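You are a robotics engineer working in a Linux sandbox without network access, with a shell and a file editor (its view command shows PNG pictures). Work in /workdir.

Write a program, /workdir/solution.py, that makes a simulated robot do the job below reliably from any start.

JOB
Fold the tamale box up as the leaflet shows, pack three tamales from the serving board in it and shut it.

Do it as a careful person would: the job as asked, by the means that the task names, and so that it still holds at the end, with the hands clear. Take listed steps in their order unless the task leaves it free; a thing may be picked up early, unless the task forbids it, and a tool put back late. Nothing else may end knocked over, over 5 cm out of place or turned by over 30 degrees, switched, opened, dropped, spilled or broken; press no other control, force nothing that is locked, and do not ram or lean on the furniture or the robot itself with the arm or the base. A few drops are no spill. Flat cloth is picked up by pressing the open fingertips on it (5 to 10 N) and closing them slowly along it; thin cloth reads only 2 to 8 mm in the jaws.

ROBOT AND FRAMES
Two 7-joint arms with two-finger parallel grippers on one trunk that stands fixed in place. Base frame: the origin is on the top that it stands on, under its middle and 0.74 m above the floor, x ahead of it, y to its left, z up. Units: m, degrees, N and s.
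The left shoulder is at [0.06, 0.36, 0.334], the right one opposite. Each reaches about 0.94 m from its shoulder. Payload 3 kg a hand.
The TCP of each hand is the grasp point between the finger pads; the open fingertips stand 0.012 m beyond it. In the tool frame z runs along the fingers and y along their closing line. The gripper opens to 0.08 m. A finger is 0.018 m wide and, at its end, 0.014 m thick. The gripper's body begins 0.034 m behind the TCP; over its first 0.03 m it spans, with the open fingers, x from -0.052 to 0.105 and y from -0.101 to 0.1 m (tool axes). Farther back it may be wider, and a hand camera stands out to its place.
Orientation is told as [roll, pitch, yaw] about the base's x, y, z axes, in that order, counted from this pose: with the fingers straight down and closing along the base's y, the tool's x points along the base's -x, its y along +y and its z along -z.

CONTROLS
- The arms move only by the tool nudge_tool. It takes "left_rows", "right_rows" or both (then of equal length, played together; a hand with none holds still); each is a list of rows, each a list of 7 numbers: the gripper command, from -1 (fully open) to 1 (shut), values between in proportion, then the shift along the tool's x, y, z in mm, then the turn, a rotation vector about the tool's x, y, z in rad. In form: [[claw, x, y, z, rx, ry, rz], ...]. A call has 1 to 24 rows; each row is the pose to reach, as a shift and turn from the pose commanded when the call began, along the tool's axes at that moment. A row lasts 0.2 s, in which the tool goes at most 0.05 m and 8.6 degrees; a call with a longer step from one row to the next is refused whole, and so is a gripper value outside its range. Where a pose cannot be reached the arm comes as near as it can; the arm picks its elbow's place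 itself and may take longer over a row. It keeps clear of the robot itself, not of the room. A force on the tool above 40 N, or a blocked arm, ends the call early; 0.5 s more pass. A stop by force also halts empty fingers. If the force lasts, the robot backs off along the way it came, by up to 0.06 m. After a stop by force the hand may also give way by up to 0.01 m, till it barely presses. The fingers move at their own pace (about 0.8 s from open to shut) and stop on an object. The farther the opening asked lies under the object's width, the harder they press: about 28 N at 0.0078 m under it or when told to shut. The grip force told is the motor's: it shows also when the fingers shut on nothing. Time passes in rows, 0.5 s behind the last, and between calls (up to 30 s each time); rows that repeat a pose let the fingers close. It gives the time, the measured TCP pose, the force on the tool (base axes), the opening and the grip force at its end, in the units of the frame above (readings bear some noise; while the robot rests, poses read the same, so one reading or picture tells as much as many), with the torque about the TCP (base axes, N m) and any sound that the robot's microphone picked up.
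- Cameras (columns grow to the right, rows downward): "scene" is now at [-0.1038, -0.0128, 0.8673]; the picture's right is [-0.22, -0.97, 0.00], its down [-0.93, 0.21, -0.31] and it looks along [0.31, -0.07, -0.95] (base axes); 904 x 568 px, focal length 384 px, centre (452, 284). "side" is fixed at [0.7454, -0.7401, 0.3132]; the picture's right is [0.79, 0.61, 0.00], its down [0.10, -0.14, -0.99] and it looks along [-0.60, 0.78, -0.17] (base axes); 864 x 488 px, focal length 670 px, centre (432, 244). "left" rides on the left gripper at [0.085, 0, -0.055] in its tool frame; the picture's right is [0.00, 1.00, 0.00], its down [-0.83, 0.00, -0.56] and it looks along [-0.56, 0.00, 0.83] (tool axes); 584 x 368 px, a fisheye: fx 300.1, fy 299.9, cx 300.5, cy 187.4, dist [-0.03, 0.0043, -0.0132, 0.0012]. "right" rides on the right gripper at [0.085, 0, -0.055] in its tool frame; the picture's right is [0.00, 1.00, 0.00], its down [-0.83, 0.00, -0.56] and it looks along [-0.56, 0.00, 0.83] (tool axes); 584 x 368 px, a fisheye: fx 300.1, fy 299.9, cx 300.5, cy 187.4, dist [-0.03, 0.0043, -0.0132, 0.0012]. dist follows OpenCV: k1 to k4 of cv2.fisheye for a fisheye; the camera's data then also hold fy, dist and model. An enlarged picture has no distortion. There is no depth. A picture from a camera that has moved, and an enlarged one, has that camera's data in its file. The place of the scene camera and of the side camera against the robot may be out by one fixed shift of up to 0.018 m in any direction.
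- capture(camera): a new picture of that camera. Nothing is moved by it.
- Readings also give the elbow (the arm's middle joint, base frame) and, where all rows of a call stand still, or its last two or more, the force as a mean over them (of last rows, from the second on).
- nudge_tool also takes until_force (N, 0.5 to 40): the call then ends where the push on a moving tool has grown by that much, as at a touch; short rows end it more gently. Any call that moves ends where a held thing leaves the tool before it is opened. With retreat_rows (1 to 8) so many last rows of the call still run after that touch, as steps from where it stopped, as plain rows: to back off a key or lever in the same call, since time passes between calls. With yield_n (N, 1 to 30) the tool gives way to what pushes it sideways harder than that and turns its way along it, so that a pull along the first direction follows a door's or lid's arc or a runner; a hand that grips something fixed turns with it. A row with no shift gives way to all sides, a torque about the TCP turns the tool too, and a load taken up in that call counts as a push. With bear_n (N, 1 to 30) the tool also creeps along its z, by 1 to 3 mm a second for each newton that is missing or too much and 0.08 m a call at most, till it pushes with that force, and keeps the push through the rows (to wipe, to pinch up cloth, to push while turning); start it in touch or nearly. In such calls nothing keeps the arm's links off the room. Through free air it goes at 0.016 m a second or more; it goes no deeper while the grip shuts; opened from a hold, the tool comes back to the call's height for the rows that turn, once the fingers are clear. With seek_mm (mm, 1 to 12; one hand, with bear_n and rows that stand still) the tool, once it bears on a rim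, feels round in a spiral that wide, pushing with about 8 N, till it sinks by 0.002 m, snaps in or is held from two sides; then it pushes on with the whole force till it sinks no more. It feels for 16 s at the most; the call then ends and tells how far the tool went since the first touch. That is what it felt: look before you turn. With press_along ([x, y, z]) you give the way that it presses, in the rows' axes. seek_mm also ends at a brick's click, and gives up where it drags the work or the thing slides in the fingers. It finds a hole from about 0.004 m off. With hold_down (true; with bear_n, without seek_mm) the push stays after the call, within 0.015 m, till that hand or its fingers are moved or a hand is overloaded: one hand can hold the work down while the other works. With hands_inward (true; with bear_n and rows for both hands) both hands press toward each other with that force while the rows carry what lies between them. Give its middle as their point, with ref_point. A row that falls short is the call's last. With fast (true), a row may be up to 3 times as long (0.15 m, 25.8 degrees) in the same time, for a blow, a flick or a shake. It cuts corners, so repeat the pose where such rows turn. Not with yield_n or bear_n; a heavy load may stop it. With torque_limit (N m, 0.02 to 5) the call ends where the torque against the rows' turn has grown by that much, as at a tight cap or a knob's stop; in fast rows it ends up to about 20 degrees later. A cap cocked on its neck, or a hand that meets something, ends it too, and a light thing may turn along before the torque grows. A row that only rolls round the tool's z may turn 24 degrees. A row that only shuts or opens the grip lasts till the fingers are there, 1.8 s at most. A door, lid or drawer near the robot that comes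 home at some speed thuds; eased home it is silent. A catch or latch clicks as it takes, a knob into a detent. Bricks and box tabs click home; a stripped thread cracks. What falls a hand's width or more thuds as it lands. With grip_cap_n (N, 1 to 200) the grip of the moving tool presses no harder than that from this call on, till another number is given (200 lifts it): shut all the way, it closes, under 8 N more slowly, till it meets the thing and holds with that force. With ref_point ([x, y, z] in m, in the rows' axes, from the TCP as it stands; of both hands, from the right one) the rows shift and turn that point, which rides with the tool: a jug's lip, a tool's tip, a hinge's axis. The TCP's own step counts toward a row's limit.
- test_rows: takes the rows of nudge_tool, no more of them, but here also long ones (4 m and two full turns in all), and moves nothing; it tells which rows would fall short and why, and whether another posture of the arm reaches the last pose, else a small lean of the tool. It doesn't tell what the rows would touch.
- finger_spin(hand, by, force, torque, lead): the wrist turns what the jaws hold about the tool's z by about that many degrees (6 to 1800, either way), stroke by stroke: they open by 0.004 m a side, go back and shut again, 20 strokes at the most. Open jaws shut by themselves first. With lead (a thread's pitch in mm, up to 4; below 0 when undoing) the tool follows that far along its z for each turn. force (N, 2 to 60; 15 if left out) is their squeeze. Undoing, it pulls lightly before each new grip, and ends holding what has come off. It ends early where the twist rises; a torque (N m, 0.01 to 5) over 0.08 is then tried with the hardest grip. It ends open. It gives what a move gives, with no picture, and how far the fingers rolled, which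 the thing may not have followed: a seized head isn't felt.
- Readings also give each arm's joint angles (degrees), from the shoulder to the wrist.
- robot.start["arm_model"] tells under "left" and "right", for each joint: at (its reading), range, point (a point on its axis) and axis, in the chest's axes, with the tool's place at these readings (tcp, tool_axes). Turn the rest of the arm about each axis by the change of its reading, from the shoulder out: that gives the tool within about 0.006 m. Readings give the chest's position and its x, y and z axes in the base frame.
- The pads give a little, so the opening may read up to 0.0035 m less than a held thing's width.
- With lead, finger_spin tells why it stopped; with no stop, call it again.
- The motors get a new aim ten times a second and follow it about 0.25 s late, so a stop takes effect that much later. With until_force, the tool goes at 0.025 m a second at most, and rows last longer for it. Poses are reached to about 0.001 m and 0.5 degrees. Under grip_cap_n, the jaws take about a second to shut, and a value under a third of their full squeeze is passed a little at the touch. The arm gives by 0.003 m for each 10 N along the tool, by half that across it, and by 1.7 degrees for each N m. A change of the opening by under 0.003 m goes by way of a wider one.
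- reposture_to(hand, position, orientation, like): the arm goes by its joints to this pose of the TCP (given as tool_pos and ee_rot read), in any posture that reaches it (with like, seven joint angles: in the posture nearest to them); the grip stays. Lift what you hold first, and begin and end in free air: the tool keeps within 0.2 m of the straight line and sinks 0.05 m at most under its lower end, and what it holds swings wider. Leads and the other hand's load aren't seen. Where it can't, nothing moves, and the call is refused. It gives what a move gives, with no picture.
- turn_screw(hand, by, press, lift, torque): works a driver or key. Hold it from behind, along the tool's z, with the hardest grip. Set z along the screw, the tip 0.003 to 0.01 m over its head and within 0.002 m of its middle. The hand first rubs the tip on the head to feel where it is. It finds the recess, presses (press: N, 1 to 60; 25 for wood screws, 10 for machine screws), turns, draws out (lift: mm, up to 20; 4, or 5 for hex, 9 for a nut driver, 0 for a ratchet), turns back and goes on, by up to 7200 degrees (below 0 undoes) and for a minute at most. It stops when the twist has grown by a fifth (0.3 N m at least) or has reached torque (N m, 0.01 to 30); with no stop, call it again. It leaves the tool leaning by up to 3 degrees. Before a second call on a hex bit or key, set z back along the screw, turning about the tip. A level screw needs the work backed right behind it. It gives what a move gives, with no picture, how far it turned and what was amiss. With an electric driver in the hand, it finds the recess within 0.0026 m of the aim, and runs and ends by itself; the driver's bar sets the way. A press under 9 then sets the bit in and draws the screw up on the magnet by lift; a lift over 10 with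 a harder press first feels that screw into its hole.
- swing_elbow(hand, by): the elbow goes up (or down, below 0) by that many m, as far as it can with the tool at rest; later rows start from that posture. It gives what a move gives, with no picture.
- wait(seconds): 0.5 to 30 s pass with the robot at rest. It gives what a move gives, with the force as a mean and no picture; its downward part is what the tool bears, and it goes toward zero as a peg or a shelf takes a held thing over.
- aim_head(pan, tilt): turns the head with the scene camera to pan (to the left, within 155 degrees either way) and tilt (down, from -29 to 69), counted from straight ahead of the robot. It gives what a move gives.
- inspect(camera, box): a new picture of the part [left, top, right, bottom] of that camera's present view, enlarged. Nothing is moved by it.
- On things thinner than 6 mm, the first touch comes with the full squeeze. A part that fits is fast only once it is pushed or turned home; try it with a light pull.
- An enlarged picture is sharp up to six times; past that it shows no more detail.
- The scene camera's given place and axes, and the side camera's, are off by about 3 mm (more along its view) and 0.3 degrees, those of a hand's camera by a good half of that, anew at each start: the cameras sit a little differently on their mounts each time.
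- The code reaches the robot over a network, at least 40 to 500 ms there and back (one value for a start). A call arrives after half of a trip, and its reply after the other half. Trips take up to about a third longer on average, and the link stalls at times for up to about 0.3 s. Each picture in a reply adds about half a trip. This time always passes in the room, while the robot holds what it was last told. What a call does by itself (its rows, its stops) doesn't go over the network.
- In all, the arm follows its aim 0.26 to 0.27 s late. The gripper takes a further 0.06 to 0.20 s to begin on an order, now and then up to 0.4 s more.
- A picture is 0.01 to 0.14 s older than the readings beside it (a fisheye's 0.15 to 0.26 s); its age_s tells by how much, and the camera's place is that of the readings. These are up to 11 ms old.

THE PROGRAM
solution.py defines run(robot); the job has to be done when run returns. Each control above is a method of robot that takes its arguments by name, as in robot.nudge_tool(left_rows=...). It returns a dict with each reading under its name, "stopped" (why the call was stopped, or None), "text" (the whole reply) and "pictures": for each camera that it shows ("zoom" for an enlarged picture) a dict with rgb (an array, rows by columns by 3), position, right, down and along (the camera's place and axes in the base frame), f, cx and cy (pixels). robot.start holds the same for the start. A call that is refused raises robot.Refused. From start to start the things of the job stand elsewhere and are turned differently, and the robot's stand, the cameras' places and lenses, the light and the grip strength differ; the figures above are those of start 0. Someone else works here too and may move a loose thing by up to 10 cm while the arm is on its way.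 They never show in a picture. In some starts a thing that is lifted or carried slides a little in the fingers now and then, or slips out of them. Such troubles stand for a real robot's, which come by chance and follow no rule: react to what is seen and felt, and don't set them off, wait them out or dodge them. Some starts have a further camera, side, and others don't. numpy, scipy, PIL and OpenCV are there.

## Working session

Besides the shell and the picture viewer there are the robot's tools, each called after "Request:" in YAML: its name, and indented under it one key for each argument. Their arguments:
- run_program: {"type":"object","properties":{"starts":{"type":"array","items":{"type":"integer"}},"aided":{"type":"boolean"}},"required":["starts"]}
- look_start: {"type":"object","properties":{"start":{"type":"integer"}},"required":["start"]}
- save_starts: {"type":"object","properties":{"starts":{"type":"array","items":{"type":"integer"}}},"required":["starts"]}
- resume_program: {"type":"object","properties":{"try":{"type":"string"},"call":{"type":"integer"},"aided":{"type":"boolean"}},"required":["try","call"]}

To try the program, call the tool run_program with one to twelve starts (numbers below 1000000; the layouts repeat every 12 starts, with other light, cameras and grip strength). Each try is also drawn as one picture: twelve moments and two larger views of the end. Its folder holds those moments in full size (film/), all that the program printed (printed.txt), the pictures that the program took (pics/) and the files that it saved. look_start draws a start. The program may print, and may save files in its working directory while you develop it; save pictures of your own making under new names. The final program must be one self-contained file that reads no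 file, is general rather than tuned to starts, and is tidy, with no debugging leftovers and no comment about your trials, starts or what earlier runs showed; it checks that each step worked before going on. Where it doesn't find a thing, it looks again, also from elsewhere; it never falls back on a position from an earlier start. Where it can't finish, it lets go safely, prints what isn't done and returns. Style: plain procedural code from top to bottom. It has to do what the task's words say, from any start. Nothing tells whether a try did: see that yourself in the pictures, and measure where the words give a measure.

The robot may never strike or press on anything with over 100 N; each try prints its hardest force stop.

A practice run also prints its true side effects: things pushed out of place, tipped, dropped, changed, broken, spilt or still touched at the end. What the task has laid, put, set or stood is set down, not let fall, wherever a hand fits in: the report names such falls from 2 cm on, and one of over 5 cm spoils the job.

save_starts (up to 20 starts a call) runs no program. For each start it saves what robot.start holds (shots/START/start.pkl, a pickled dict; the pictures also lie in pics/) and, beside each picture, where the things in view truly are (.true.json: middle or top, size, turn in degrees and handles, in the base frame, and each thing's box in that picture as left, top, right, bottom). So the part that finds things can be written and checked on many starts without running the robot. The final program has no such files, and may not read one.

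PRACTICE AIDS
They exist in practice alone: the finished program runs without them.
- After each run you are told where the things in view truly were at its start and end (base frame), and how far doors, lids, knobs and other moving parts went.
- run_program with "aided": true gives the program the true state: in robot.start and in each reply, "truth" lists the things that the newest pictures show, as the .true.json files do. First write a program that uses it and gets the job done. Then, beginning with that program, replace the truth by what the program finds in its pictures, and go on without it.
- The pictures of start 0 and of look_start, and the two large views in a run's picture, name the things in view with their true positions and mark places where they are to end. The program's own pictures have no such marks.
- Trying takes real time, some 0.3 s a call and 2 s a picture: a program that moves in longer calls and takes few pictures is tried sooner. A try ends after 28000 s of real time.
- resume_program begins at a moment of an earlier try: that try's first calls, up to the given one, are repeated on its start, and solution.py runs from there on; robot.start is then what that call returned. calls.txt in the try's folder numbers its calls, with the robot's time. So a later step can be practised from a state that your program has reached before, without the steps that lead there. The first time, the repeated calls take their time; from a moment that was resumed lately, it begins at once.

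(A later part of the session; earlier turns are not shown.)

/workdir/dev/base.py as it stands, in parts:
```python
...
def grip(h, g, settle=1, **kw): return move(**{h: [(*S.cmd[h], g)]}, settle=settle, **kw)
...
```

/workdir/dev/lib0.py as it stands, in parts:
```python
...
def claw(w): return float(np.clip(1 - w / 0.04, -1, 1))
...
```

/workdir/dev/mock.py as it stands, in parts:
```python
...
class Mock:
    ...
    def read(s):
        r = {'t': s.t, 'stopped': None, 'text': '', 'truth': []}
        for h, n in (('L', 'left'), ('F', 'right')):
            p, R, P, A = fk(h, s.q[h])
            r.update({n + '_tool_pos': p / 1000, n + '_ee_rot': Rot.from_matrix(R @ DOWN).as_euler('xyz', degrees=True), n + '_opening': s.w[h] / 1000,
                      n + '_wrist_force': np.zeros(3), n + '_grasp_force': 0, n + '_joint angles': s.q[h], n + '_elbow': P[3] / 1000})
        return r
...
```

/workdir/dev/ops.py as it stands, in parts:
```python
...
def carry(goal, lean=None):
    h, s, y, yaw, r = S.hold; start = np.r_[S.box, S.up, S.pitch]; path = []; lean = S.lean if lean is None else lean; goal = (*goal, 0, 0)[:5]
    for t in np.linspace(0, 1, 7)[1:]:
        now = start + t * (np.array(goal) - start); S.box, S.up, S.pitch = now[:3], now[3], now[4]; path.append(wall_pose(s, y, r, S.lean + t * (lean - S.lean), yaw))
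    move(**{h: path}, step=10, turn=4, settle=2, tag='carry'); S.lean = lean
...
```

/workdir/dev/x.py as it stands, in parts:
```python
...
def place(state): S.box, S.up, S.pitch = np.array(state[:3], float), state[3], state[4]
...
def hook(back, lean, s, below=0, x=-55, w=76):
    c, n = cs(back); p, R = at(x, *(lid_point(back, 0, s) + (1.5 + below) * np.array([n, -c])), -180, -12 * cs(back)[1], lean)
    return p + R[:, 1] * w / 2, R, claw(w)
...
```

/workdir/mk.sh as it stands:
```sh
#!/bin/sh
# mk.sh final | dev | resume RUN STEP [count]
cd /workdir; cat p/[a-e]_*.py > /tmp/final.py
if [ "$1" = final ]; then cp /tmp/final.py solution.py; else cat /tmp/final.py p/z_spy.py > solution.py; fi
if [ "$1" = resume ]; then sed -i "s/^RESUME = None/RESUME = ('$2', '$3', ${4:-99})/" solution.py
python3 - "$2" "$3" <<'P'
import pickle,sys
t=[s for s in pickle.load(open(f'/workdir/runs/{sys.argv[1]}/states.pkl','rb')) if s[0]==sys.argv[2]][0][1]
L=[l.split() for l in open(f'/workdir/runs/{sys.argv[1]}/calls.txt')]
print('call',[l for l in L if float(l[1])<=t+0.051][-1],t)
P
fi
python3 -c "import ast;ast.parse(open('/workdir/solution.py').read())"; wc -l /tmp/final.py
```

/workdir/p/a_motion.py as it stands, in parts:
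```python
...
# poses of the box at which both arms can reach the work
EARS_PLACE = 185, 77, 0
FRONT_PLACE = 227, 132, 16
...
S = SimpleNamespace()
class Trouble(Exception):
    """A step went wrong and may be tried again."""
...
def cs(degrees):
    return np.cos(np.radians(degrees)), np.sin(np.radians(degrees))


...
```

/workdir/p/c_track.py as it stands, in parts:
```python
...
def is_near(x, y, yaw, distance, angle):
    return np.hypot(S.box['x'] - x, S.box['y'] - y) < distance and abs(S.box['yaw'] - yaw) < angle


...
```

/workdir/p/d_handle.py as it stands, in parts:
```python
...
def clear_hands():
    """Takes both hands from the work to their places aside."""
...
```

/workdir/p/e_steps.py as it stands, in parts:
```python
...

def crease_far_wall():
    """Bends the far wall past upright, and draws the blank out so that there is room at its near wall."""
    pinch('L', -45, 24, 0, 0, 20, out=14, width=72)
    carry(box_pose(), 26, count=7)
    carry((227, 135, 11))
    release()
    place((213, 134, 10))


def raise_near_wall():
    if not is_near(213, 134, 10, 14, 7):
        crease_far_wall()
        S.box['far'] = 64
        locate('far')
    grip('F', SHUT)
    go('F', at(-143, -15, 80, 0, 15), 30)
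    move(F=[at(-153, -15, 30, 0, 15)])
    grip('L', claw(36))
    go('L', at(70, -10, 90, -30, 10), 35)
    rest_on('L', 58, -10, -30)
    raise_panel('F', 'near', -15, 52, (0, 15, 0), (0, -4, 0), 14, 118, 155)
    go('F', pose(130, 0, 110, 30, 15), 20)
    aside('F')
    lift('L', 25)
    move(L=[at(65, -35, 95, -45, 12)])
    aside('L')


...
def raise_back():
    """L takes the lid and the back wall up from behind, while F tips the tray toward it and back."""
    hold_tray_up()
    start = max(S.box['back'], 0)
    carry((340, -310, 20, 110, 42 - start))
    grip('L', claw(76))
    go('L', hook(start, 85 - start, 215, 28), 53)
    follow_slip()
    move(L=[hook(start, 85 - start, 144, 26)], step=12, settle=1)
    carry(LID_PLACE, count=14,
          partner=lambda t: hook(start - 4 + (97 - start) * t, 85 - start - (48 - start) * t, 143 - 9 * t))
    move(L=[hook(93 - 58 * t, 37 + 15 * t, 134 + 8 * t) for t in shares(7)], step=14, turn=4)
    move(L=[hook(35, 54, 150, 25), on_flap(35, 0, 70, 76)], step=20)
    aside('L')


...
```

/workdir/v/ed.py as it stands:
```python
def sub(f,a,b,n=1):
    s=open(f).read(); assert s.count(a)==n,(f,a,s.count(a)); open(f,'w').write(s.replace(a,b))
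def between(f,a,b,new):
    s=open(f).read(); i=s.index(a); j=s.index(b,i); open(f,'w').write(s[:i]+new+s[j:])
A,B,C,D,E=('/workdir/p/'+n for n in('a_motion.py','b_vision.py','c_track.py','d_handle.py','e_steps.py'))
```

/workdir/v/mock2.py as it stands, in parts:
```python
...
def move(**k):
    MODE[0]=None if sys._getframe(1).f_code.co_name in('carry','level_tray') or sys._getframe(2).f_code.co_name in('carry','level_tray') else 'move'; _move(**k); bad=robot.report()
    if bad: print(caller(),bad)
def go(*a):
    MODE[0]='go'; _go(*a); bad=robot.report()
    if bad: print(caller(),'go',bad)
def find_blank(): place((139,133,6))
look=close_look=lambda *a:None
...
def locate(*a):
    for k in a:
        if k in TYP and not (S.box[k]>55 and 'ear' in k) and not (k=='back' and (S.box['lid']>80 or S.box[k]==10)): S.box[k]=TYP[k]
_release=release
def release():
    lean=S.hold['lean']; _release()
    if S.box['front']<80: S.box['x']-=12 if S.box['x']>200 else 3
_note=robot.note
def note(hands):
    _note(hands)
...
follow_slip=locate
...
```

```bash
cd /workdir; awk '/== crease the front/,/== roll/' runs/101_start148/log.txt | cut -c1-170 | head -40;  echo; awk '/== shut/,/END/' runs/101_start146/log.txt | cut -c1-170 | head -50; for r in 09[4-9] 100; do for d in runs/${r}_*; do [ -f $d/log.txt ] && echo $d $(grep -c "passed its limit" $d/log.txt); done; done
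```

```text
== crease the front t=400.1
skim_table:883 t=404 F=-15,-210,11 f=1,0,0 w=0.0 |  box=227,132,16
skim_table:884 t=405 F=-15,-210,4 f=-0,-0,-0 w=0.0 |  box=227,132,16
skim_table:886 t=408 F=-15,-210,0 f=-1,-1,8 w=0.0 |  box=227,132,16
   STOP in row 20 (left hand): the force on the tool passed its limit at 40 N (the readings are from after the
crease_front:1295 t=414 F=-16,-197,1 f=-3,-7,5 w=0.0 |  box=226,133,16
crease_front:1306 t=418 F=-16,-182,44 f=-1,-6,0 w=0.0 | front=7 rim=22 inner=14 box=226,133,15
crease_front:1307 t=421 F=-15,-143,55 f=0,-2,3 w=0.0 | rim=76 inner=13 box=226,133,16
crease_front:1308 t=424 F=-15,-210,59 f=0,1,-0 w=0.0 | rim=37 box=226,133,16
   measure #40 SF share=0.93 err [-0.5 -0.7 -0.3 -0.0 0.0] rim=37(37) cpu=0.6
== raise the front t=423.7
raise_front:1314 t=428 F=-15,-151,14 f=-0,-1,0 w=65.6 |  box=226,133,16
raise_front:1315 t=432 F=-15,-127,38 f=-1,-2,0 w=2.6 | front=7 rim=72 inner=10 box=227,132,16
   STOP in row 9 (right hand): the force on the tool passed its limit at 44 N (the readings are from after the
raise_front:1318 t=438 F=-15,-76,90 f=2,-3,-4 w=2.6 | N=66 Ffe=89 Nfe=87 front=84 rim=12 inner=-7 back=2 box=226,131,15 up=3 tilt=2
raise_front:1319 t=442 F=-15,-174,116 f=-0,1,0 w=0.1 | Ffe=86 Nfe=62 front=40 rim=36 box=228,130,16
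   measure #42 SF share=0.80 err [-1.0 -0.2 -0.3 -0.0 -0.0] N=67(66) front=39(40) cpu=1.3
== roll the front over t=441.5

== shut the box t=1066.5
   measure #102 S share=0.94 err [0.6 1.0 0.3] back=26(26) lid=-1(-1) cpu=0.8
   measure #102 S share=0.85 err [1.1 1.0 -0.3] back=16(26) lid=10(-1) cpu=0.8
   measure #102 S share=0.71 err [0.8 1.0 0.2] back=117(26) lid=81(-1) cpu=0.8
   measure #102 S share=0.82 err [1.1 1.0 -0.4] back=13(26) lid=13(-1) cpu=0.8
   measure #102 S share=0.72 err [0.7 1.1 0.3] back=84(26) lid=93(-1) cpu=0.7
shut:1567 t=1075 L=82,235,270 f=-0,0,0 w=0.0 F=235,-351,280 f=-0,0,-0 w=77.9 |  box=245,-43,-2
shut:1568 t=1078 go F  |  box=245,-43,-2
   measure #104 SF share=0.94 err [0.6 0.8 0.3]  cpu=0.1
   measure #104 SF share=0.33 tipped=25(0) back=0 err [4.1 -5.4 3.0 31.1]  cpu=0.1
shut:1570 t=1083 F=91,-84,12 f=1,-0,0 w=77.9 |  box=245,-43,-2
shut:1575 t=1085 go L  |  box=245,-43,-2
shut:1576 t=1087 L=50,261,59 f=-0,-0,-0 w=0.0 |  box=245,-43,-2
shut:1577 t=1096 L=50,68,176 f=-1,-0,-1 w=0.0 | lid=9 box=246,-42,-2
shut:1579 t=1100 L=15,8,121 f=0,1,1 w=0.0 | back=90 lid=48 box=238,-43,-1
shut:1585 t=1104 L=15,45,103 f=-0,0,1 w=77.6 |  box=238,-43,-1
shut:1588 t=1107 F=91,-125,87 f=-1,-0,0 w=77.9 |  box=239,-43,-1
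shut:1589 t=1111 L=15,47,65 f=-0,1,1 w=68.7 | lid=61 box=238,-45,-2
   measure #106 SF share=0.90 err [0.7 0.4 -0.1]  cpu=0.2
PRINT (moved) shut the box
shut:1593 t=1114 L=16,47,65 f=1,1,1 w=68.8 |  box=237,-47,-2
shut:1594 t=1116 F=90,-90,99 f=1,0,-0 w=77.9 |  box=237,-47,-2
shut:1596 t=1118 F=90,-77,86 f=0,-1,0 w=77.9 | flap=80 box=237,-47,-2
shut:1596 t=1120 F=91,-70,84 f=-0,-1,0 w=78.0 | lid=63 flap=94 box=237,-47,-2
shut:1596 t=1122 F=91,-62,82 f=0,-2,0 w=78.0 | back=88 lid=65 flap=107 box=237,-47,-2
shut:1598 t=1124 L=16,46,63 f=-0,1,1 w=68.8 F=91,-67,72 f=0,-2,0 w=78.0 | lid=70 flap=102 box=237,-47,-2
shut:1598 t=1126 L=15,45,60 f=0,2,1 w=67.9 F=90,-69,61 f=0,-2,0 w=78.0 | lid=76 flap=100 box=237,-47,-1
shut:1598 t=1128 L=15,45,59 f=-0,1,1 w=67.8 F=90,-69,51 f=0,-3,3 w=78.0 | Nbe=89 back=86 lid=80 box=237,-47,-1
shut:1599 t=1131 F=90,-113,112 f=-0,-1,-0 w=77.9 | flap=94 box=237,-47,-1
shut:1600 t=1133 L=15,43,51 f=-1,0,2 w=65.0 | lid=93 flap=87 box=237,-48,-1
shut:1601 t=1134 L=15,49,54 f=1,0,0 w=76.2 |  box=237,-48,-1
shut:1602 t=1137 L=16,50,123 f=-0,0,1 w=76.2 |  box=237,-48,-1
shut:1603 t=1142 go L  |  box=237,-48,-1
shut:1604 t=1144 go F  |  box=237,-48,-1
   measure #107 S share=0.99 err [0.5 1.1 0.2] back=88(88) lid=92(93) cpu=0.8
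   measure #107 S share=0.99 err [0.5 1.1 0.2] back=88(88) lid=92(93) cpu=0.9
   measure #107 S share=0.91 err [0.7 5.2 0.0] back=115(88) lid=78(93) cpu=0.7
   measure #107 S share=0.99 err [0.5 1.1 0.2] back=88(88) lid=92(93) cpu=0.8
   measure #107 S share=0.99 err [0.5 1.1 0.2] back=88(88) lid=92(93) cpu=0.8
PRINT The box is folded, packed with three tamales and shut.
END F=90 N=90 Ffe=90 Nfe=90 Fbe=90 Nbe=90 front=90 rim=83 inner=96 back=88 lid=93 Fw=95 Nw=94 flap=86 box=237,-48,-1
runs/094_start106 2
runs/094_start122 1
runs/095_start106 0
runs/095_start122 1
runs/097_start106 0
runs/097_start122 0
runs/098_start106 4
runs/098_start122 1
runs/099_start106 2
runs/099_start122 4
runs/100_start106 1
runs/100_start131 1
runs/100_start134 2
runs/100_start137 2
```

```bash
cd /workdir; awk '/== fold the near wing/,/== pack/' runs/101_start146/log.txt | cut -c1-170 | head -70; awk '/== fold the front ears/,/== crease the front/' runs/101_start146/log.txt | cut -c1-170 | tail -12; cat dev/mock.py | head -90
```

```text
== fold the near wing t=711.0
set_down:1002 t=721 F=86,-43,25 f=-0,0,-1 w=2.5 |  box=349,-284,20 up=79 tilt=2
set_down:1003 t=730 F=87,-43,24 f=0,0,-0 w=2.5 |  box=211,-28,-3 up=78 tilt=2
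set_down:1004 t=733 F=87,-43,26 f=0,-0,3 w=2.5 |  box=176,-28,-3 tilt=1
release:1010 t=736 F=97,-44,25 f=0,0,-0 w=60.6 | back=31 box=176,-28,-3
release:1012 t=739 F=97,-44,86 f=0,-1,0 w=60.6 |  box=176,-28,-3
release:1013 t=745 go F  |  box=232,-52,2
   measure #70 S share=0.49 err [0.6 9.3 0.1]  cpu=0.1
   measure #70 S share=0.04 tipped=34(0) back=0 err [-28.6 38.2 -4.6 41.4]  cpu=0.1
   measure #70 S share=0.63 err [0.5 0.8 0.6]  cpu=0.1
   measure #70 S share=0.40 tipped=23(0) back=0 err [-6.4 -9.5 -5.5 28.8]  cpu=0.1
ready_for_wing:1424 t=748 L=112,237,270 f=0,-0,0 w=0.0 F=96,-183,190 f=0,-0,0 w=0.0 |  box=232,-52,2
press_lid:1057 t=751 go L  | back=29 box=232,-52,2
   measure #72 SL share=0.58 err [1.0 1.0 0.5]  cpu=0.2
   measure #72 SL share=0.29 tipped=18(0) back=0 err [-4.5 -9.8 -4.6 22.6]  cpu=0.2
   measure #72 SL share=0.58 err [1.0 1.0 0.5]  cpu=0.1
   measure #72 SL share=0.33 tipped=22(0) back=0 err [-6.0 -10.0 -5.5 27.9]  cpu=0.1
rest_on:868 t=757 L=60,216,15 f=0,-0,-0 w=0.0 |  box=232,-45,2 up=30 tilt=24
rest_on:869 t=759 L=59,216,7 f=-2,1,7 w=0.0 |  box=232,-42,2 up=34 tilt=28
fold_near_wing:1431 t=762 go F  |  box=232,-42,2 up=34 tilt=28
fold_near_wing:1432 t=765 go F  | MOVED box leaflet [2.0 0.0 0.0] box=232,-42,2 up=34 tilt=28
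skim_table:883 t=766 F=-145,213,11 f=-0,0,-0 w=0.0 |  box=232,-42,2 up=34 tilt=28
skim_table:884 t=768 F=-146,214,2 f=-0,-0,0 w=0.0 |  box=232,-42,2 up=34 tilt=28
skim_table:886 t=770 F=-145,214,1 f=0,-0,0 w=0.0 |  box=232,-42,2 up=34 tilt=28
bear:878 t=772 L=59,216,6 f=-5,5,28 w=0.0 |  box=232,-42,2 up=34 tilt=28
bear:878 t=774 L=59,216,6 f=-4,4,21 w=0.0 |  box=232,-42,2 up=34 tilt=28
raise_panel:911 t=778 F=-138,214,1 f=-2,0,1 w=0.0 |  box=232,-42,2 up=34 tilt=28
raise_panel:917 t=779 F=-138,214,2 f=-5,-1,1 w=0.0 |  box=232,-42,2 up=34 tilt=28
raise_panel:917 t=781 F=-138,214,1 f=-9,1,2 w=0.0 |  box=232,-43,2 up=34 tilt=28
raise_panel:921 t=786 F=-112,214,38 f=-0,-0,0 w=0.0 | Fw=2 Nw=21 MOVED box leaflet [2.0 0.0 0.0] box=233,-43,1 up=34 tilt=28
raise_panel:923 t=788 F=-143,214,24 f=-0,0,-0 w=0.0 |  box=233,-43,1 up=34 tilt=28
raise_panel:924 t=790 F=-143,214,6 f=0,-0,1 w=0.0 |  box=233,-43,1 up=34 tilt=28
raise_panel:926 t=795 F=-83,214,31 f=-4,0,-1 w=0.0 | Nw=106 box=233,-42,1 up=35 tilt=28
raise_panel:929 t=800 F=-45,215,16 f=-4,0,2 w=0.0 | Nw=164 box=233,-42,1 up=34 tilt=28
raise_panel:932 t=802 F=-44,215,12 f=-4,-1,5 w=0.0 | Nw=172 box=233,-42,1 up=34 tilt=28
raise_panel:936 t=807 F=-117,214,72 f=-1,1,-1 w=0.0 | Nw=95 box=233,-42,1 up=34 tilt=28
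fold_near_wing:1434 t=810 L=58,216,71 f=0,1,-0 w=0.0 |  box=232,-42,2 up=34 tilt=28
fold_near_wing:1435 t=812 go L  |  box=232,-42,2 up=34 tilt=28
fold_near_wing:1436 t=816 go F  |  box=232,-42,2 up=34 tilt=28
fold_near_wing:1437 t=818 go F  |  box=232,-42,2 up=34 tilt=28
   measure #73 S share=0.40 err [11.0 4.9 9.3] Nw=96(95) cpu=0.4
   measure #73 S share=1.00 tipped=29(28) back=0 err [0.2 2.4 -0.2 0.9] Nw=96(95) cpu=0.4
== fold the far wing t=818.5
move_tray:1034 t=822 go L  |  box=232,-42,2 up=34 tilt=28
pinch:958 t=824 F=98,-183,190 f=-0,-0,-0 w=50.3 |  box=232,-42,2 up=34 tilt=28
pinch:959 t=827 go F  |  box=232,-42,2 up=34 tilt=28
   measure #75 SF share=0.31 err [-0.7 8.9 -0.5]  cpu=0.2
   measure #75 SF share=0.99 tipped=28(28) back=0 err [1.0 1.6 -0.1 -0.7]  cpu=0.1
pinch:961 t=831 F=86,-18,81 f=-0,-0,-0 w=50.3 |  box=232,-42,2 up=34 tilt=28
pinch:963 t=833 F=86,-18,81 f=0,-0,-0 w=24.2 |  box=232,-42,2 up=34 tilt=28
pinch:964 t=837 F=86,-18,81 f=-0,-0,0 w=2.5 |  box=231,-42,1 up=34 tilt=28
level_tray:1024 t=841 F=87,-45,28 f=-1,-0,12 w=2.5 |  box=233,-51,1
move_tray:1042 t=845 F=88,-45,28 f=4,-1,14 w=2.5 |  box=177,-31,-3
release:1010 t=847 F=96,-44,26 f=-0,-0,0 w=60.2 |  box=177,-31,-3
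release:1012 t=849 F=96,-45,87 f=0,-0,-0 w=60.2 |  box=177,-31,-3
release:1013 t=852 go F  |  box=177,-31,-3
clear_hands:1124 t=854 go L  |  box=177,-31,-3
   measure #76 S share=0.91 err [-0.6 1.4 -0.2]  cpu=0.1
   measure #76 S share=0.36 tipped=27(0) back=0 err [-6.5 -5.3 -5.5 34.0]  cpu=0.1
ready_for_wing:1424 t=856 L=146,229,270 f=-0,-0,0 w=0.0 F=169,-191,190 f=0,-0,0 w=0.0 |  box=177,-31,-3
fold_far_wing:1441 t=859 go F  |  box=177,-31,-3
press_lid:1057 t=862 go F  |  box=177,-31,-3
   measure #78 SF share=0.73 err [1.1 1.2 -0.2]  cpu=0.2
   measure #78 SF share=0.39 tipped=23(0) back=0 err [-4.9 -7.4 -4.8 28.5]  cpu=0.1
rest_on:868 t=866 F=-50,208,16 f=0,-0,-0 w=0.0 |  box=178,-23,-3 up=32 tilt=26
rest_on:869 t=868 F=-50,208,7 f=1,-1,3 w=0.0 |  box=178,-22,-3 up=34 tilt=28
fold_far_wing:1443 t=871 go L  |  box=178,-22,-3 up=34 tilt=28
skim_table:883 t=873 L=140,211,12 f=0,0,-0 w=0.0 |  box=178,-22,-3 up=34 tilt=28
skim_table:884 t=874 L=140,210,4 f=0,0,0 w=0.0 |  box=178,-22,-3 up=34 tilt=28
skim_table:886 t=877 L=140,210,2 f=-0,0,1 w=0.0 |  box=178,-22,-3 up=34 tilt=28
fold_front_ear:1097 t=426 go F  |  box=224,150,16
fold_front_ear:1098 t=428 F=-106,-106,18 f=-0,0,-0 w=39.7 |  box=224,150,16
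fold_front_ear:1099 t=432 F=-24,-91,34 f=-1,-1,1 w=40.1 | N=81 Nfe=76 box=224,150,16
fold_front_ear:1100 t=435 F=-20,-54,41 f=0,-0,-0 w=40.1 | N=79 Nfe=120 box=224,150,16
fold_front_ear:1101 t=438 F=-41,-107,92 f=0,0,0 w=39.8 | Nfe=62 box=224,150,16
fold_front_ears:1286 t=440 go F  |  box=224,150,16
hold_for_front:1271 t=442 L=87,48,24 f=-0,0,1 w=2.9 | F=89 MOVED box leaflet [3.0 0.0 0.0] box=227,132,16 tilt=1
bear:878 t=444 L=87,48,22 f=0,-0,18 w=2.9 | MOVED box leaflet [2.0 1.0 0.0] box=227,132,16
hold_for_front:1274 t=446 F=-14,-133,100 f=-0,0,0 w=0.2 |  box=227,133,16
hold_for_front:1275 t=448 go F  |  box=227,133,16
   measure #41 SF share=0.83 err [1.3 -1.5 -0.1 -0.0 0.0] N=76(78) Ffe=69(67) Nfe=60(62) cpu=1.8
== crease the front t=447.7
"""kinematic stand-in: python3 dev/mock.py eN [foot] ; prints clearances per tagged move (canonical frame, m=+1)"""
import sys; sys.path.insert(0, '/workdir/dev')
from kin import *
HAND = np.array([[0, y, -57, 23] for y in np.linspace(-77, 77, 9)] + [[0, y, -82, 28] for y in np.linspace(-72, 72, 7)] + [[-36, 0, -60, 17], [90, 0, -62, 16], [65, 0, -72, 9], [40, 0, -82, 12], [-30, -30, -125, 28]], float)
def parts(h, q, w=0):
    p, R, P, A = fk(h, q); out = {}
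    def cap(n, a, b, r): out[n] = np.array([np.r_[x, r] for x in np.linspace(a, b, max(2, int(np.linalg.norm(b - a) / 22)))])
    u = (P[2] - P[1]) / np.linalg.norm(P[2] - P[1]); f = A[4] * np.sign(A[4] @ (P[4] - P[3])); side = -A[5] if h == 'L' else A[5]
    cap('col', P[0] - [0, 0, 300], P[0], 62); cap('l2', P[1] - 60 * A[1], P[1] + 60 * A[1], 60); cap('l3', P[1], P[2] - 70 * u, 60)
    cap('elb', P[3] - 55 * A[3], P[3] + 55 * A[3], 58); cap('fore', P[4] - 310 * f, P[4] - 210 * f, 58)
    cap('strip', P[4] - 200 * f + 70 * side, P[4] - 60 * f + 80 * side, 28); cap('wrist', P[4] + 70 * side, P[4] - 10 * side, 50)
    z = R[:, 2]; cap('l7', p - 260 * z, p - 140 * z, 44)
    def ring(n, c, a, r):
        e = np.cross(a, [0.3, 0.5, 0.8]); e /= np.linalg.norm(e); t = np.linspace(0, 6.283, 10, endpoint=False)[:, None]
        out[n] = np.vstack([out[n], np.c_[c + (r - 14) * (np.cos(t) * e + np.sin(t) * np.cross(a, e)), np.full(10, 14)]])
    H = np.vstack([HAND[:-1], [[0, s * (w / 2 + 7), zz, 9] for s in (1, -1) for zz in (3, -12, -26)]])
    out['hand'] = np.c_[H[:, :3] @ R.T + p, H[:, 3]]
    return out
def flat(d, keys=None):
    keys = keys or list(d); return np.vstack([d[k] for k in keys]), sum(([k] * len(d[k]) for k in keys), [])
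def near(a, b):
    D = np.linalg.norm(a[0][:, None, :3] - b[0][None, :, :3], axis=2) - a[0][:, None, 3] - b[0][None, :, 3]
    i, j = np.unravel_index(D.argmin(), D.shape); return D[i, j], a[1][i] + '/' + b[1][j]
POLES = (np.vstack([np.c_[np.linspace([0, 0, 0], [-104, s * 20, 867], 45), np.full(45, 13)] for s in (1, -1)] + [[[0, 0, z, 37] for z in (10, 35, 60, 85)]]), [''] * 94)
TRAY = {'box': None}
RIM = np.array([[x, -72, 50, 4] for x in np.linspace(-87, 87, 16)] + [[s * 86.5, y, 52, 2] for s in (1, -1) for y in np.linspace(-70, 72, 14)], float)
def clear(q, w, foot, hands='LF'):
    d = {h: parts(h, q[h], w[h]) for h in 'LF'}; a = {h: flat(d[h]) for h in 'LF'}
    out = {'arms': near(a['L'], a['F'])}
    for h in hands:
        out[h + 'base'] = near(a[h], flat(d['L' if h == 'F' else 'F'], ['col']))
        out[h + 'pole'] = near(a[h], POLES)
        out[h + 'self'] = near(flat(d[h], ['strip', 'wrist', 'l7', 'hand']), flat(d[h], ['col', 'l2', 'l3']))
        b = a[h][0]; zc = np.clip((b[:, 2] + 0.5 * (b[:, 0] - foot)) / 1.25, 0, 265)
        e = np.linalg.norm(b[:, :3] - np.c_[foot + 0.5 * zc, np.clip(b[:, 1], -40, 420), zc], axis=1) * np.where((b[:, 0] > foot + 0.5 * b[:, 2]) & (b[:, 2] < 265) & (b[:, 1] > -40), -1, 1) - b[:, 3]
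        out[h + 'leaf'] = (e.min(), a[h][1][e.argmin()])
        if TRAY['box'] is not None:
            bx = TRAY['box'](); c_, s_ = np.cos(np.radians(bx[2])), np.sin(np.radians(bx[2])); rim = RIM.copy(); rim[:, :2] = RIM[:, :2] @ [[c_, s_], [-s_, c_]] + bx[:2]
            body = d[h]['hand'][:20]; out[h + 'tray'] = near((body, ['body'] * 16 + ['black', 'cam', 'arm', 'arm']), (rim, [''] * len(rim)))
        out[h + 'table'] = ((d[h]['hand'][:20, 2] - d[h]['hand'][:20, 3]).min(), '')
        m = np.minimum(q[h] - LO, HI - q[h]); out[h + 'lim'] = (m.min(), f'j{m.argmin() + 1}')
    return out
LIMIT = {'base': 52, 'arms': 25, 'pole': 24, 'self': 53, 'leaf': 12, 'lim': 6, 'tray': 3, 'table': 8}
class Mock:
    class Refused(Exception): pass
    def __init__(s, foot=350):
        s.q = {'L': np.array([25.11, 8.71, 4.27, 111.68, -0.74, 59.64, 29.68]), 'F': np.array([1.94, -18.21, 4.53, 147.43, 1.82, 50.75, 5.11])}
        s.w = {'L': 80, 'F': 80}; s.t = 0; s.foot = foot; s.worst = {}; s.start = s.read()
    def read(s):
        r = {'t': s.t, 'stopped': None, 'text': '', 'truth': []}
        for h, n in (('L', 'left'), ('F', 'right')):
            p, R, P, A = fk(h, s.q[h])
            r.update({n + '_tool_pos': p / 1000, n + '_ee_rot': Rot.from_matrix(R @ DOWN).as_euler('xyz', degrees=True), n + '_opening': s.w[h] / 1000,
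                      n + '_wrist_force': np.zeros(3), n + '_grasp_force': 0, n + '_joint angles': s.q[h], n + '_elbow': P[3] / 1000})
        return r
    def note(s, hands):
        for k, v in clear(s.q, s.w, s.foot, hands).items():
            if k not in s.worst or v[0] < s.worst[k][0]: s.worst[k] = v
    def nudge_tool(s, left_rows=None, right_rows=None, **kw):
        rows = {h: r for h, r in (('L', left_rows), ('F', right_rows)) if r}; base = {h: fk(h, s.q[h])[:2] for h in rows}; last = None
        for i in range(len(next(iter(rows.values())))):
            for h in rows:
                r = rows[h][i]; p, R = base[h]; goal = (p + R @ r[1:4], R @ Rot.from_rotvec(r[4:]).as_matrix()); cur = fk(h, s.q[h])[:2]
                n = 1 + int(np.linalg.norm(goal[0] - cur[0]) / 15)
                for t in np.linspace(0, 1, n + 1)[1:]:
                    q = ik(h, between(cur, goal, t), s.q[h])
                    if q is None: s.worst[h + 'lim'] = (-99, 'ik')
                    else: s.q[h] = q
                s.w[h] = (1 - r[0]) * 40
            s.t += 0.2
            qq = np.r_[s.q['L'], s.q['F']]
            if last is None or np.abs(qq - last).max() > 1.5: s.note(list(rows)); last = qq
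        s.note(list(rows)); s.t += 0.9
        return s.read()
    def wait(s, seconds): s.t += seconds + 0.5; return s.read()
    def capture(s, camera): return s.read()
    def swing_elbow(s, hand, by):
        h = 'L' if hand == 'left' else 'F'; goal = fk(h, s.q[h])[:2]; z = lambda q: fk(h, q)[2][3][2]; want = z(s.q[h]) + 1000 * by
        prev = None; extra = {}
        for k in range(150):
            v = np.linalg.svd(jac(h, s.q[h])[2])[2][-1]; v = v * (np.sign(v[6] - v[4]) * -np.sign(by) if prev is None else np.sign(v @ prev)); prev = v
            q = ik(h, goal, s.q[h] + 3 * v)
            if (z(s.q[h]) - want) * np.sign(by) > -5: break
            if by > 0 and z(q) < z(s.q[h]) + 0.15 * (abs(v[0]) < 0.6): extra = {'out of reach': 1}; break
            s.q[h] = q
            if k % 3 == 0: s.note([h])
        s.t += 1.3; return {**s.read(), **extra}
    def reposture_to(s, hand, position, orientation, like):
        h = 'L' if hand == 'left' else 'F'; goal = (1000 * np.array(position), Rot.from_euler('xyz', orientation, degrees=True).as_matrix() @ DOWN)
        q1 = ik(h, goal, like); q0 = s.q[h]
```

```bash
cd /workdir; export OMP_NUM_THREADS=1; python3 - <<'E'
exec(open('v/ed.py').read())
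sub(E,"""    start = max(S.box['back'], 0)
    carry((340, -310, 20, 110, 42 - start))
    grip('L', claw(76))
    go('L', hook(start, 85 - start, 215, 28), 53)
    follow_slip()
    move(L=[hook(start, 85 - start, 144, 26)], step=12, settle=1)
""","""    start = max(S.box['back'], 0)
    gap = 43 - 16 * cs(max(S.box['flap'], 0))[1]
    carry((340, -310, 20, 110, 42 - start))
    grip('L', claw(76))
    go('L', hook(start, 85 - start, 215, gap + 2), 53)
    follow_slip()
    move(L=[hook(start, 85 - start, 144, gap), hook(start, 85 - start, 144, 26)], step=12, settle=1)
""")
sub(C,"""def find_blank():""","""def confirm_near(x, y, yaw):
    if not is_near(x, y, yaw, 20, 8):
        raise Trouble('the box is no longer where it was put')


def find_blank():""")
sub(D,"""    release()
    clear_hands()
    locate()
""","""    release()
    clear_hands()
    locate()
    confirm_near(x, y, yaw)
""")
sub(E,"""        crease_far_wall()
        S.box['far'] = 64
        locate('far')
""","""        crease_far_wall()
        S.box['far'] = 64
        locate('far')
        confirm_near(*NEAR_WALL_PLACE)
""")
sub(E,"""        release()
        S.box['far'] = 64
        locate('far')
""","""        release()
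        S.box['far'] = 64
        locate('far')
        confirm_near(*EARS_PLACE)
""")
sub(E,"place((213, 134, 10))","place(NEAR_WALL_PLACE)")
sub(E,"is_near(213, 134, 10, 14, 7)","is_near(*NEAR_WALL_PLACE, 14, 7)")
sub(A,"EARS_PLACE = 185","NEAR_WALL_PLACE = 213, 134, 10\nEARS_PLACE = 185")
E
./mk.sh dev; time python3 v/mock2.py 352 2>&1 | cut -c1-150 | head -90
for d in runs/10[01]_*; do echo $d; awk '/== fold the far back ear/,/== fold the front ears/' $d/log.txt | grep -A1 "^release.*go L" | grep -o "box=.*"; done
```

```text
1669 /tmp/final.py
push_leaflet:804 Flim=5(j7)
push_leaflet:805 Fleaf=-11(hand) Flim=6(j7)
push_leaflet:806 Fleaf=12(hand)
   wander [-17.  18. -43.]
== raise the far wall 76
rest_on:874 Fpole=23(hand/)
rest_on:875 Fpole=23(hand/)
bear:53 Fpole=24(hand/)
raise_panel:942 Lself=46(strip/l2)
raise_far_wall:1188 go Lself=46(strip/l2)
raise_far_wall:1189 Fpole=23(hand/)
   wander [51. 27.  2.]
== crease the far wall 148
   wander [  5.  -2. -76.]
== raise the near wall 175
   wander [53. 41. 18.]
rest_on:874 Lself=43(strip/l2)
rest_on:875 Lcard=2(move8)
bear:53 Lcard=-1(move8)
raise_panel:932 arms=24(hand/hand)
raise_panel:935 arms=-2(hand/hand)
raise_panel:942 arms=3(hand/hand) Flim=5(j7)
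raise_near_wall:1217 Lcard=5(move8)
raise_near_wall:1218 Lself=48(strip/l2)
== fold the far back ear in 247
   wander [-10. -14. -51.]
pinch:967 Lleaf=0(hand)
pinch:969 Lleaf=2(hand)
pinch:970 Lleaf=4(hand)
ready_for_back_ear:1225 Lleaf=7(hand)
release:1016 Lleaf=8(hand)
fold_back_ear:1087 go Lleaf=3(hand)
fold_back_ear:1088 Lleaf=2(hand)
fold_back_ear:1089 Lleaf=5(hand)
== fold the near back ear in 310
   wander [44. 15. 10.]
   wander [44. 15. 10.]
== fold the front ears in 357
   wander [-35.  -7. -74.]
fold_front_ears:1290 Lleaf=6(hand)
   wander [ 41.   6. -12.]
fold_front_ear:1105 Fcard=5(move4)
fold_front_ears:1293 Lleaf=6(hand)
fold_front_ear:1105 Fpole=22(hand/)
hold_for_front:1280 Lleaf=1(hand) Llim=6(j4)
bear:53 Lleaf=0(hand)
== crease the front 424
== raise the front 450
raise_front:1327 arms=20(hand/hand)
raise_front:1328 arms=18(hand/hand)
== roll the front over 466
roll_front:1341 Flim=-2(j7)
roll_front:1341 Flim=-1(j7)
roll_front:1341 Flim=-6(j7) Fcard=1(move1)
roll_front:1341 Flim=-3(j7) Fcard=-4(move0)
roll_front:1341 Flim=5(j7) Fcard=-5(move0)
roll_front:1341 Fcard=-7(move0)
roll_front:1341 Fcard=-7(move0)
roll_front:1347 Fcard=-7(move0)
roll_front:1349 Fcard=-5(move1)
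roll_front:1352 Fcard=-5(move1)
roll_front:1355 Fcard=-11(move9)
roll_front:1356 Fcard=-9(move9)
   wander [ -1.  -1. -57.]
roll_front:1364 Lleaf=1(hand)
release:1016 Lleaf=8(hand)
release:1018 Lleaf=9(hand)
   wander [-11. -10. -42.]
== raise the back wall 524
   wander [47.  0. 20.]
   wander [ 69.   4. -10.]
raise_back:1405 Lcard=5(move4)
raise_back:1406 arms=19(hand/wrist)
   wander [108.  15.  -6.]
raise_back:1410 go Lself=42(strip/l2)
== fold the flap 578
   wander [122.  23.  -8.]
fold_flap:1418 go Lself=11(l7/l2) Llim=1(j5)
fold_flap:1421 Lself=15(l7/l2) Llim=-2(j5)
fold_flap:1422 Lself=48(l7/l2) Llim=-2(j5)
fold_flap:1423 Lself=51(l7/l2) Llim=2(j5)
fold_flap:1426 Lcard=-3(move4)
   wander [ 51.  -5. -11.]
== raise the back wall again 610
   wander [ 69.   4. -10.]
raise_back:1406 arms=19(hand/wrist)
   wander [107.  16.  -7.]
raise_back:1410 go Lself=42(strip/l2)
== fold the near wing 639
set_down:1009 Fself=45(strip/l2)
runs/100_start106
box=190,77,0
runs/100_start131
box=187,75,-1
runs/100_start134
box=189,78,-1
runs/100_start137
box=187,77,-1
runs/101_start142
box=187,76,0
runs/101_start144
box=185,76,-1
runs/101_start146
box=186,75,-1
runs/101_start148
box=185,76,-1
real	0m33.976s
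user	0m26.593s
sys	0m0.222s
```

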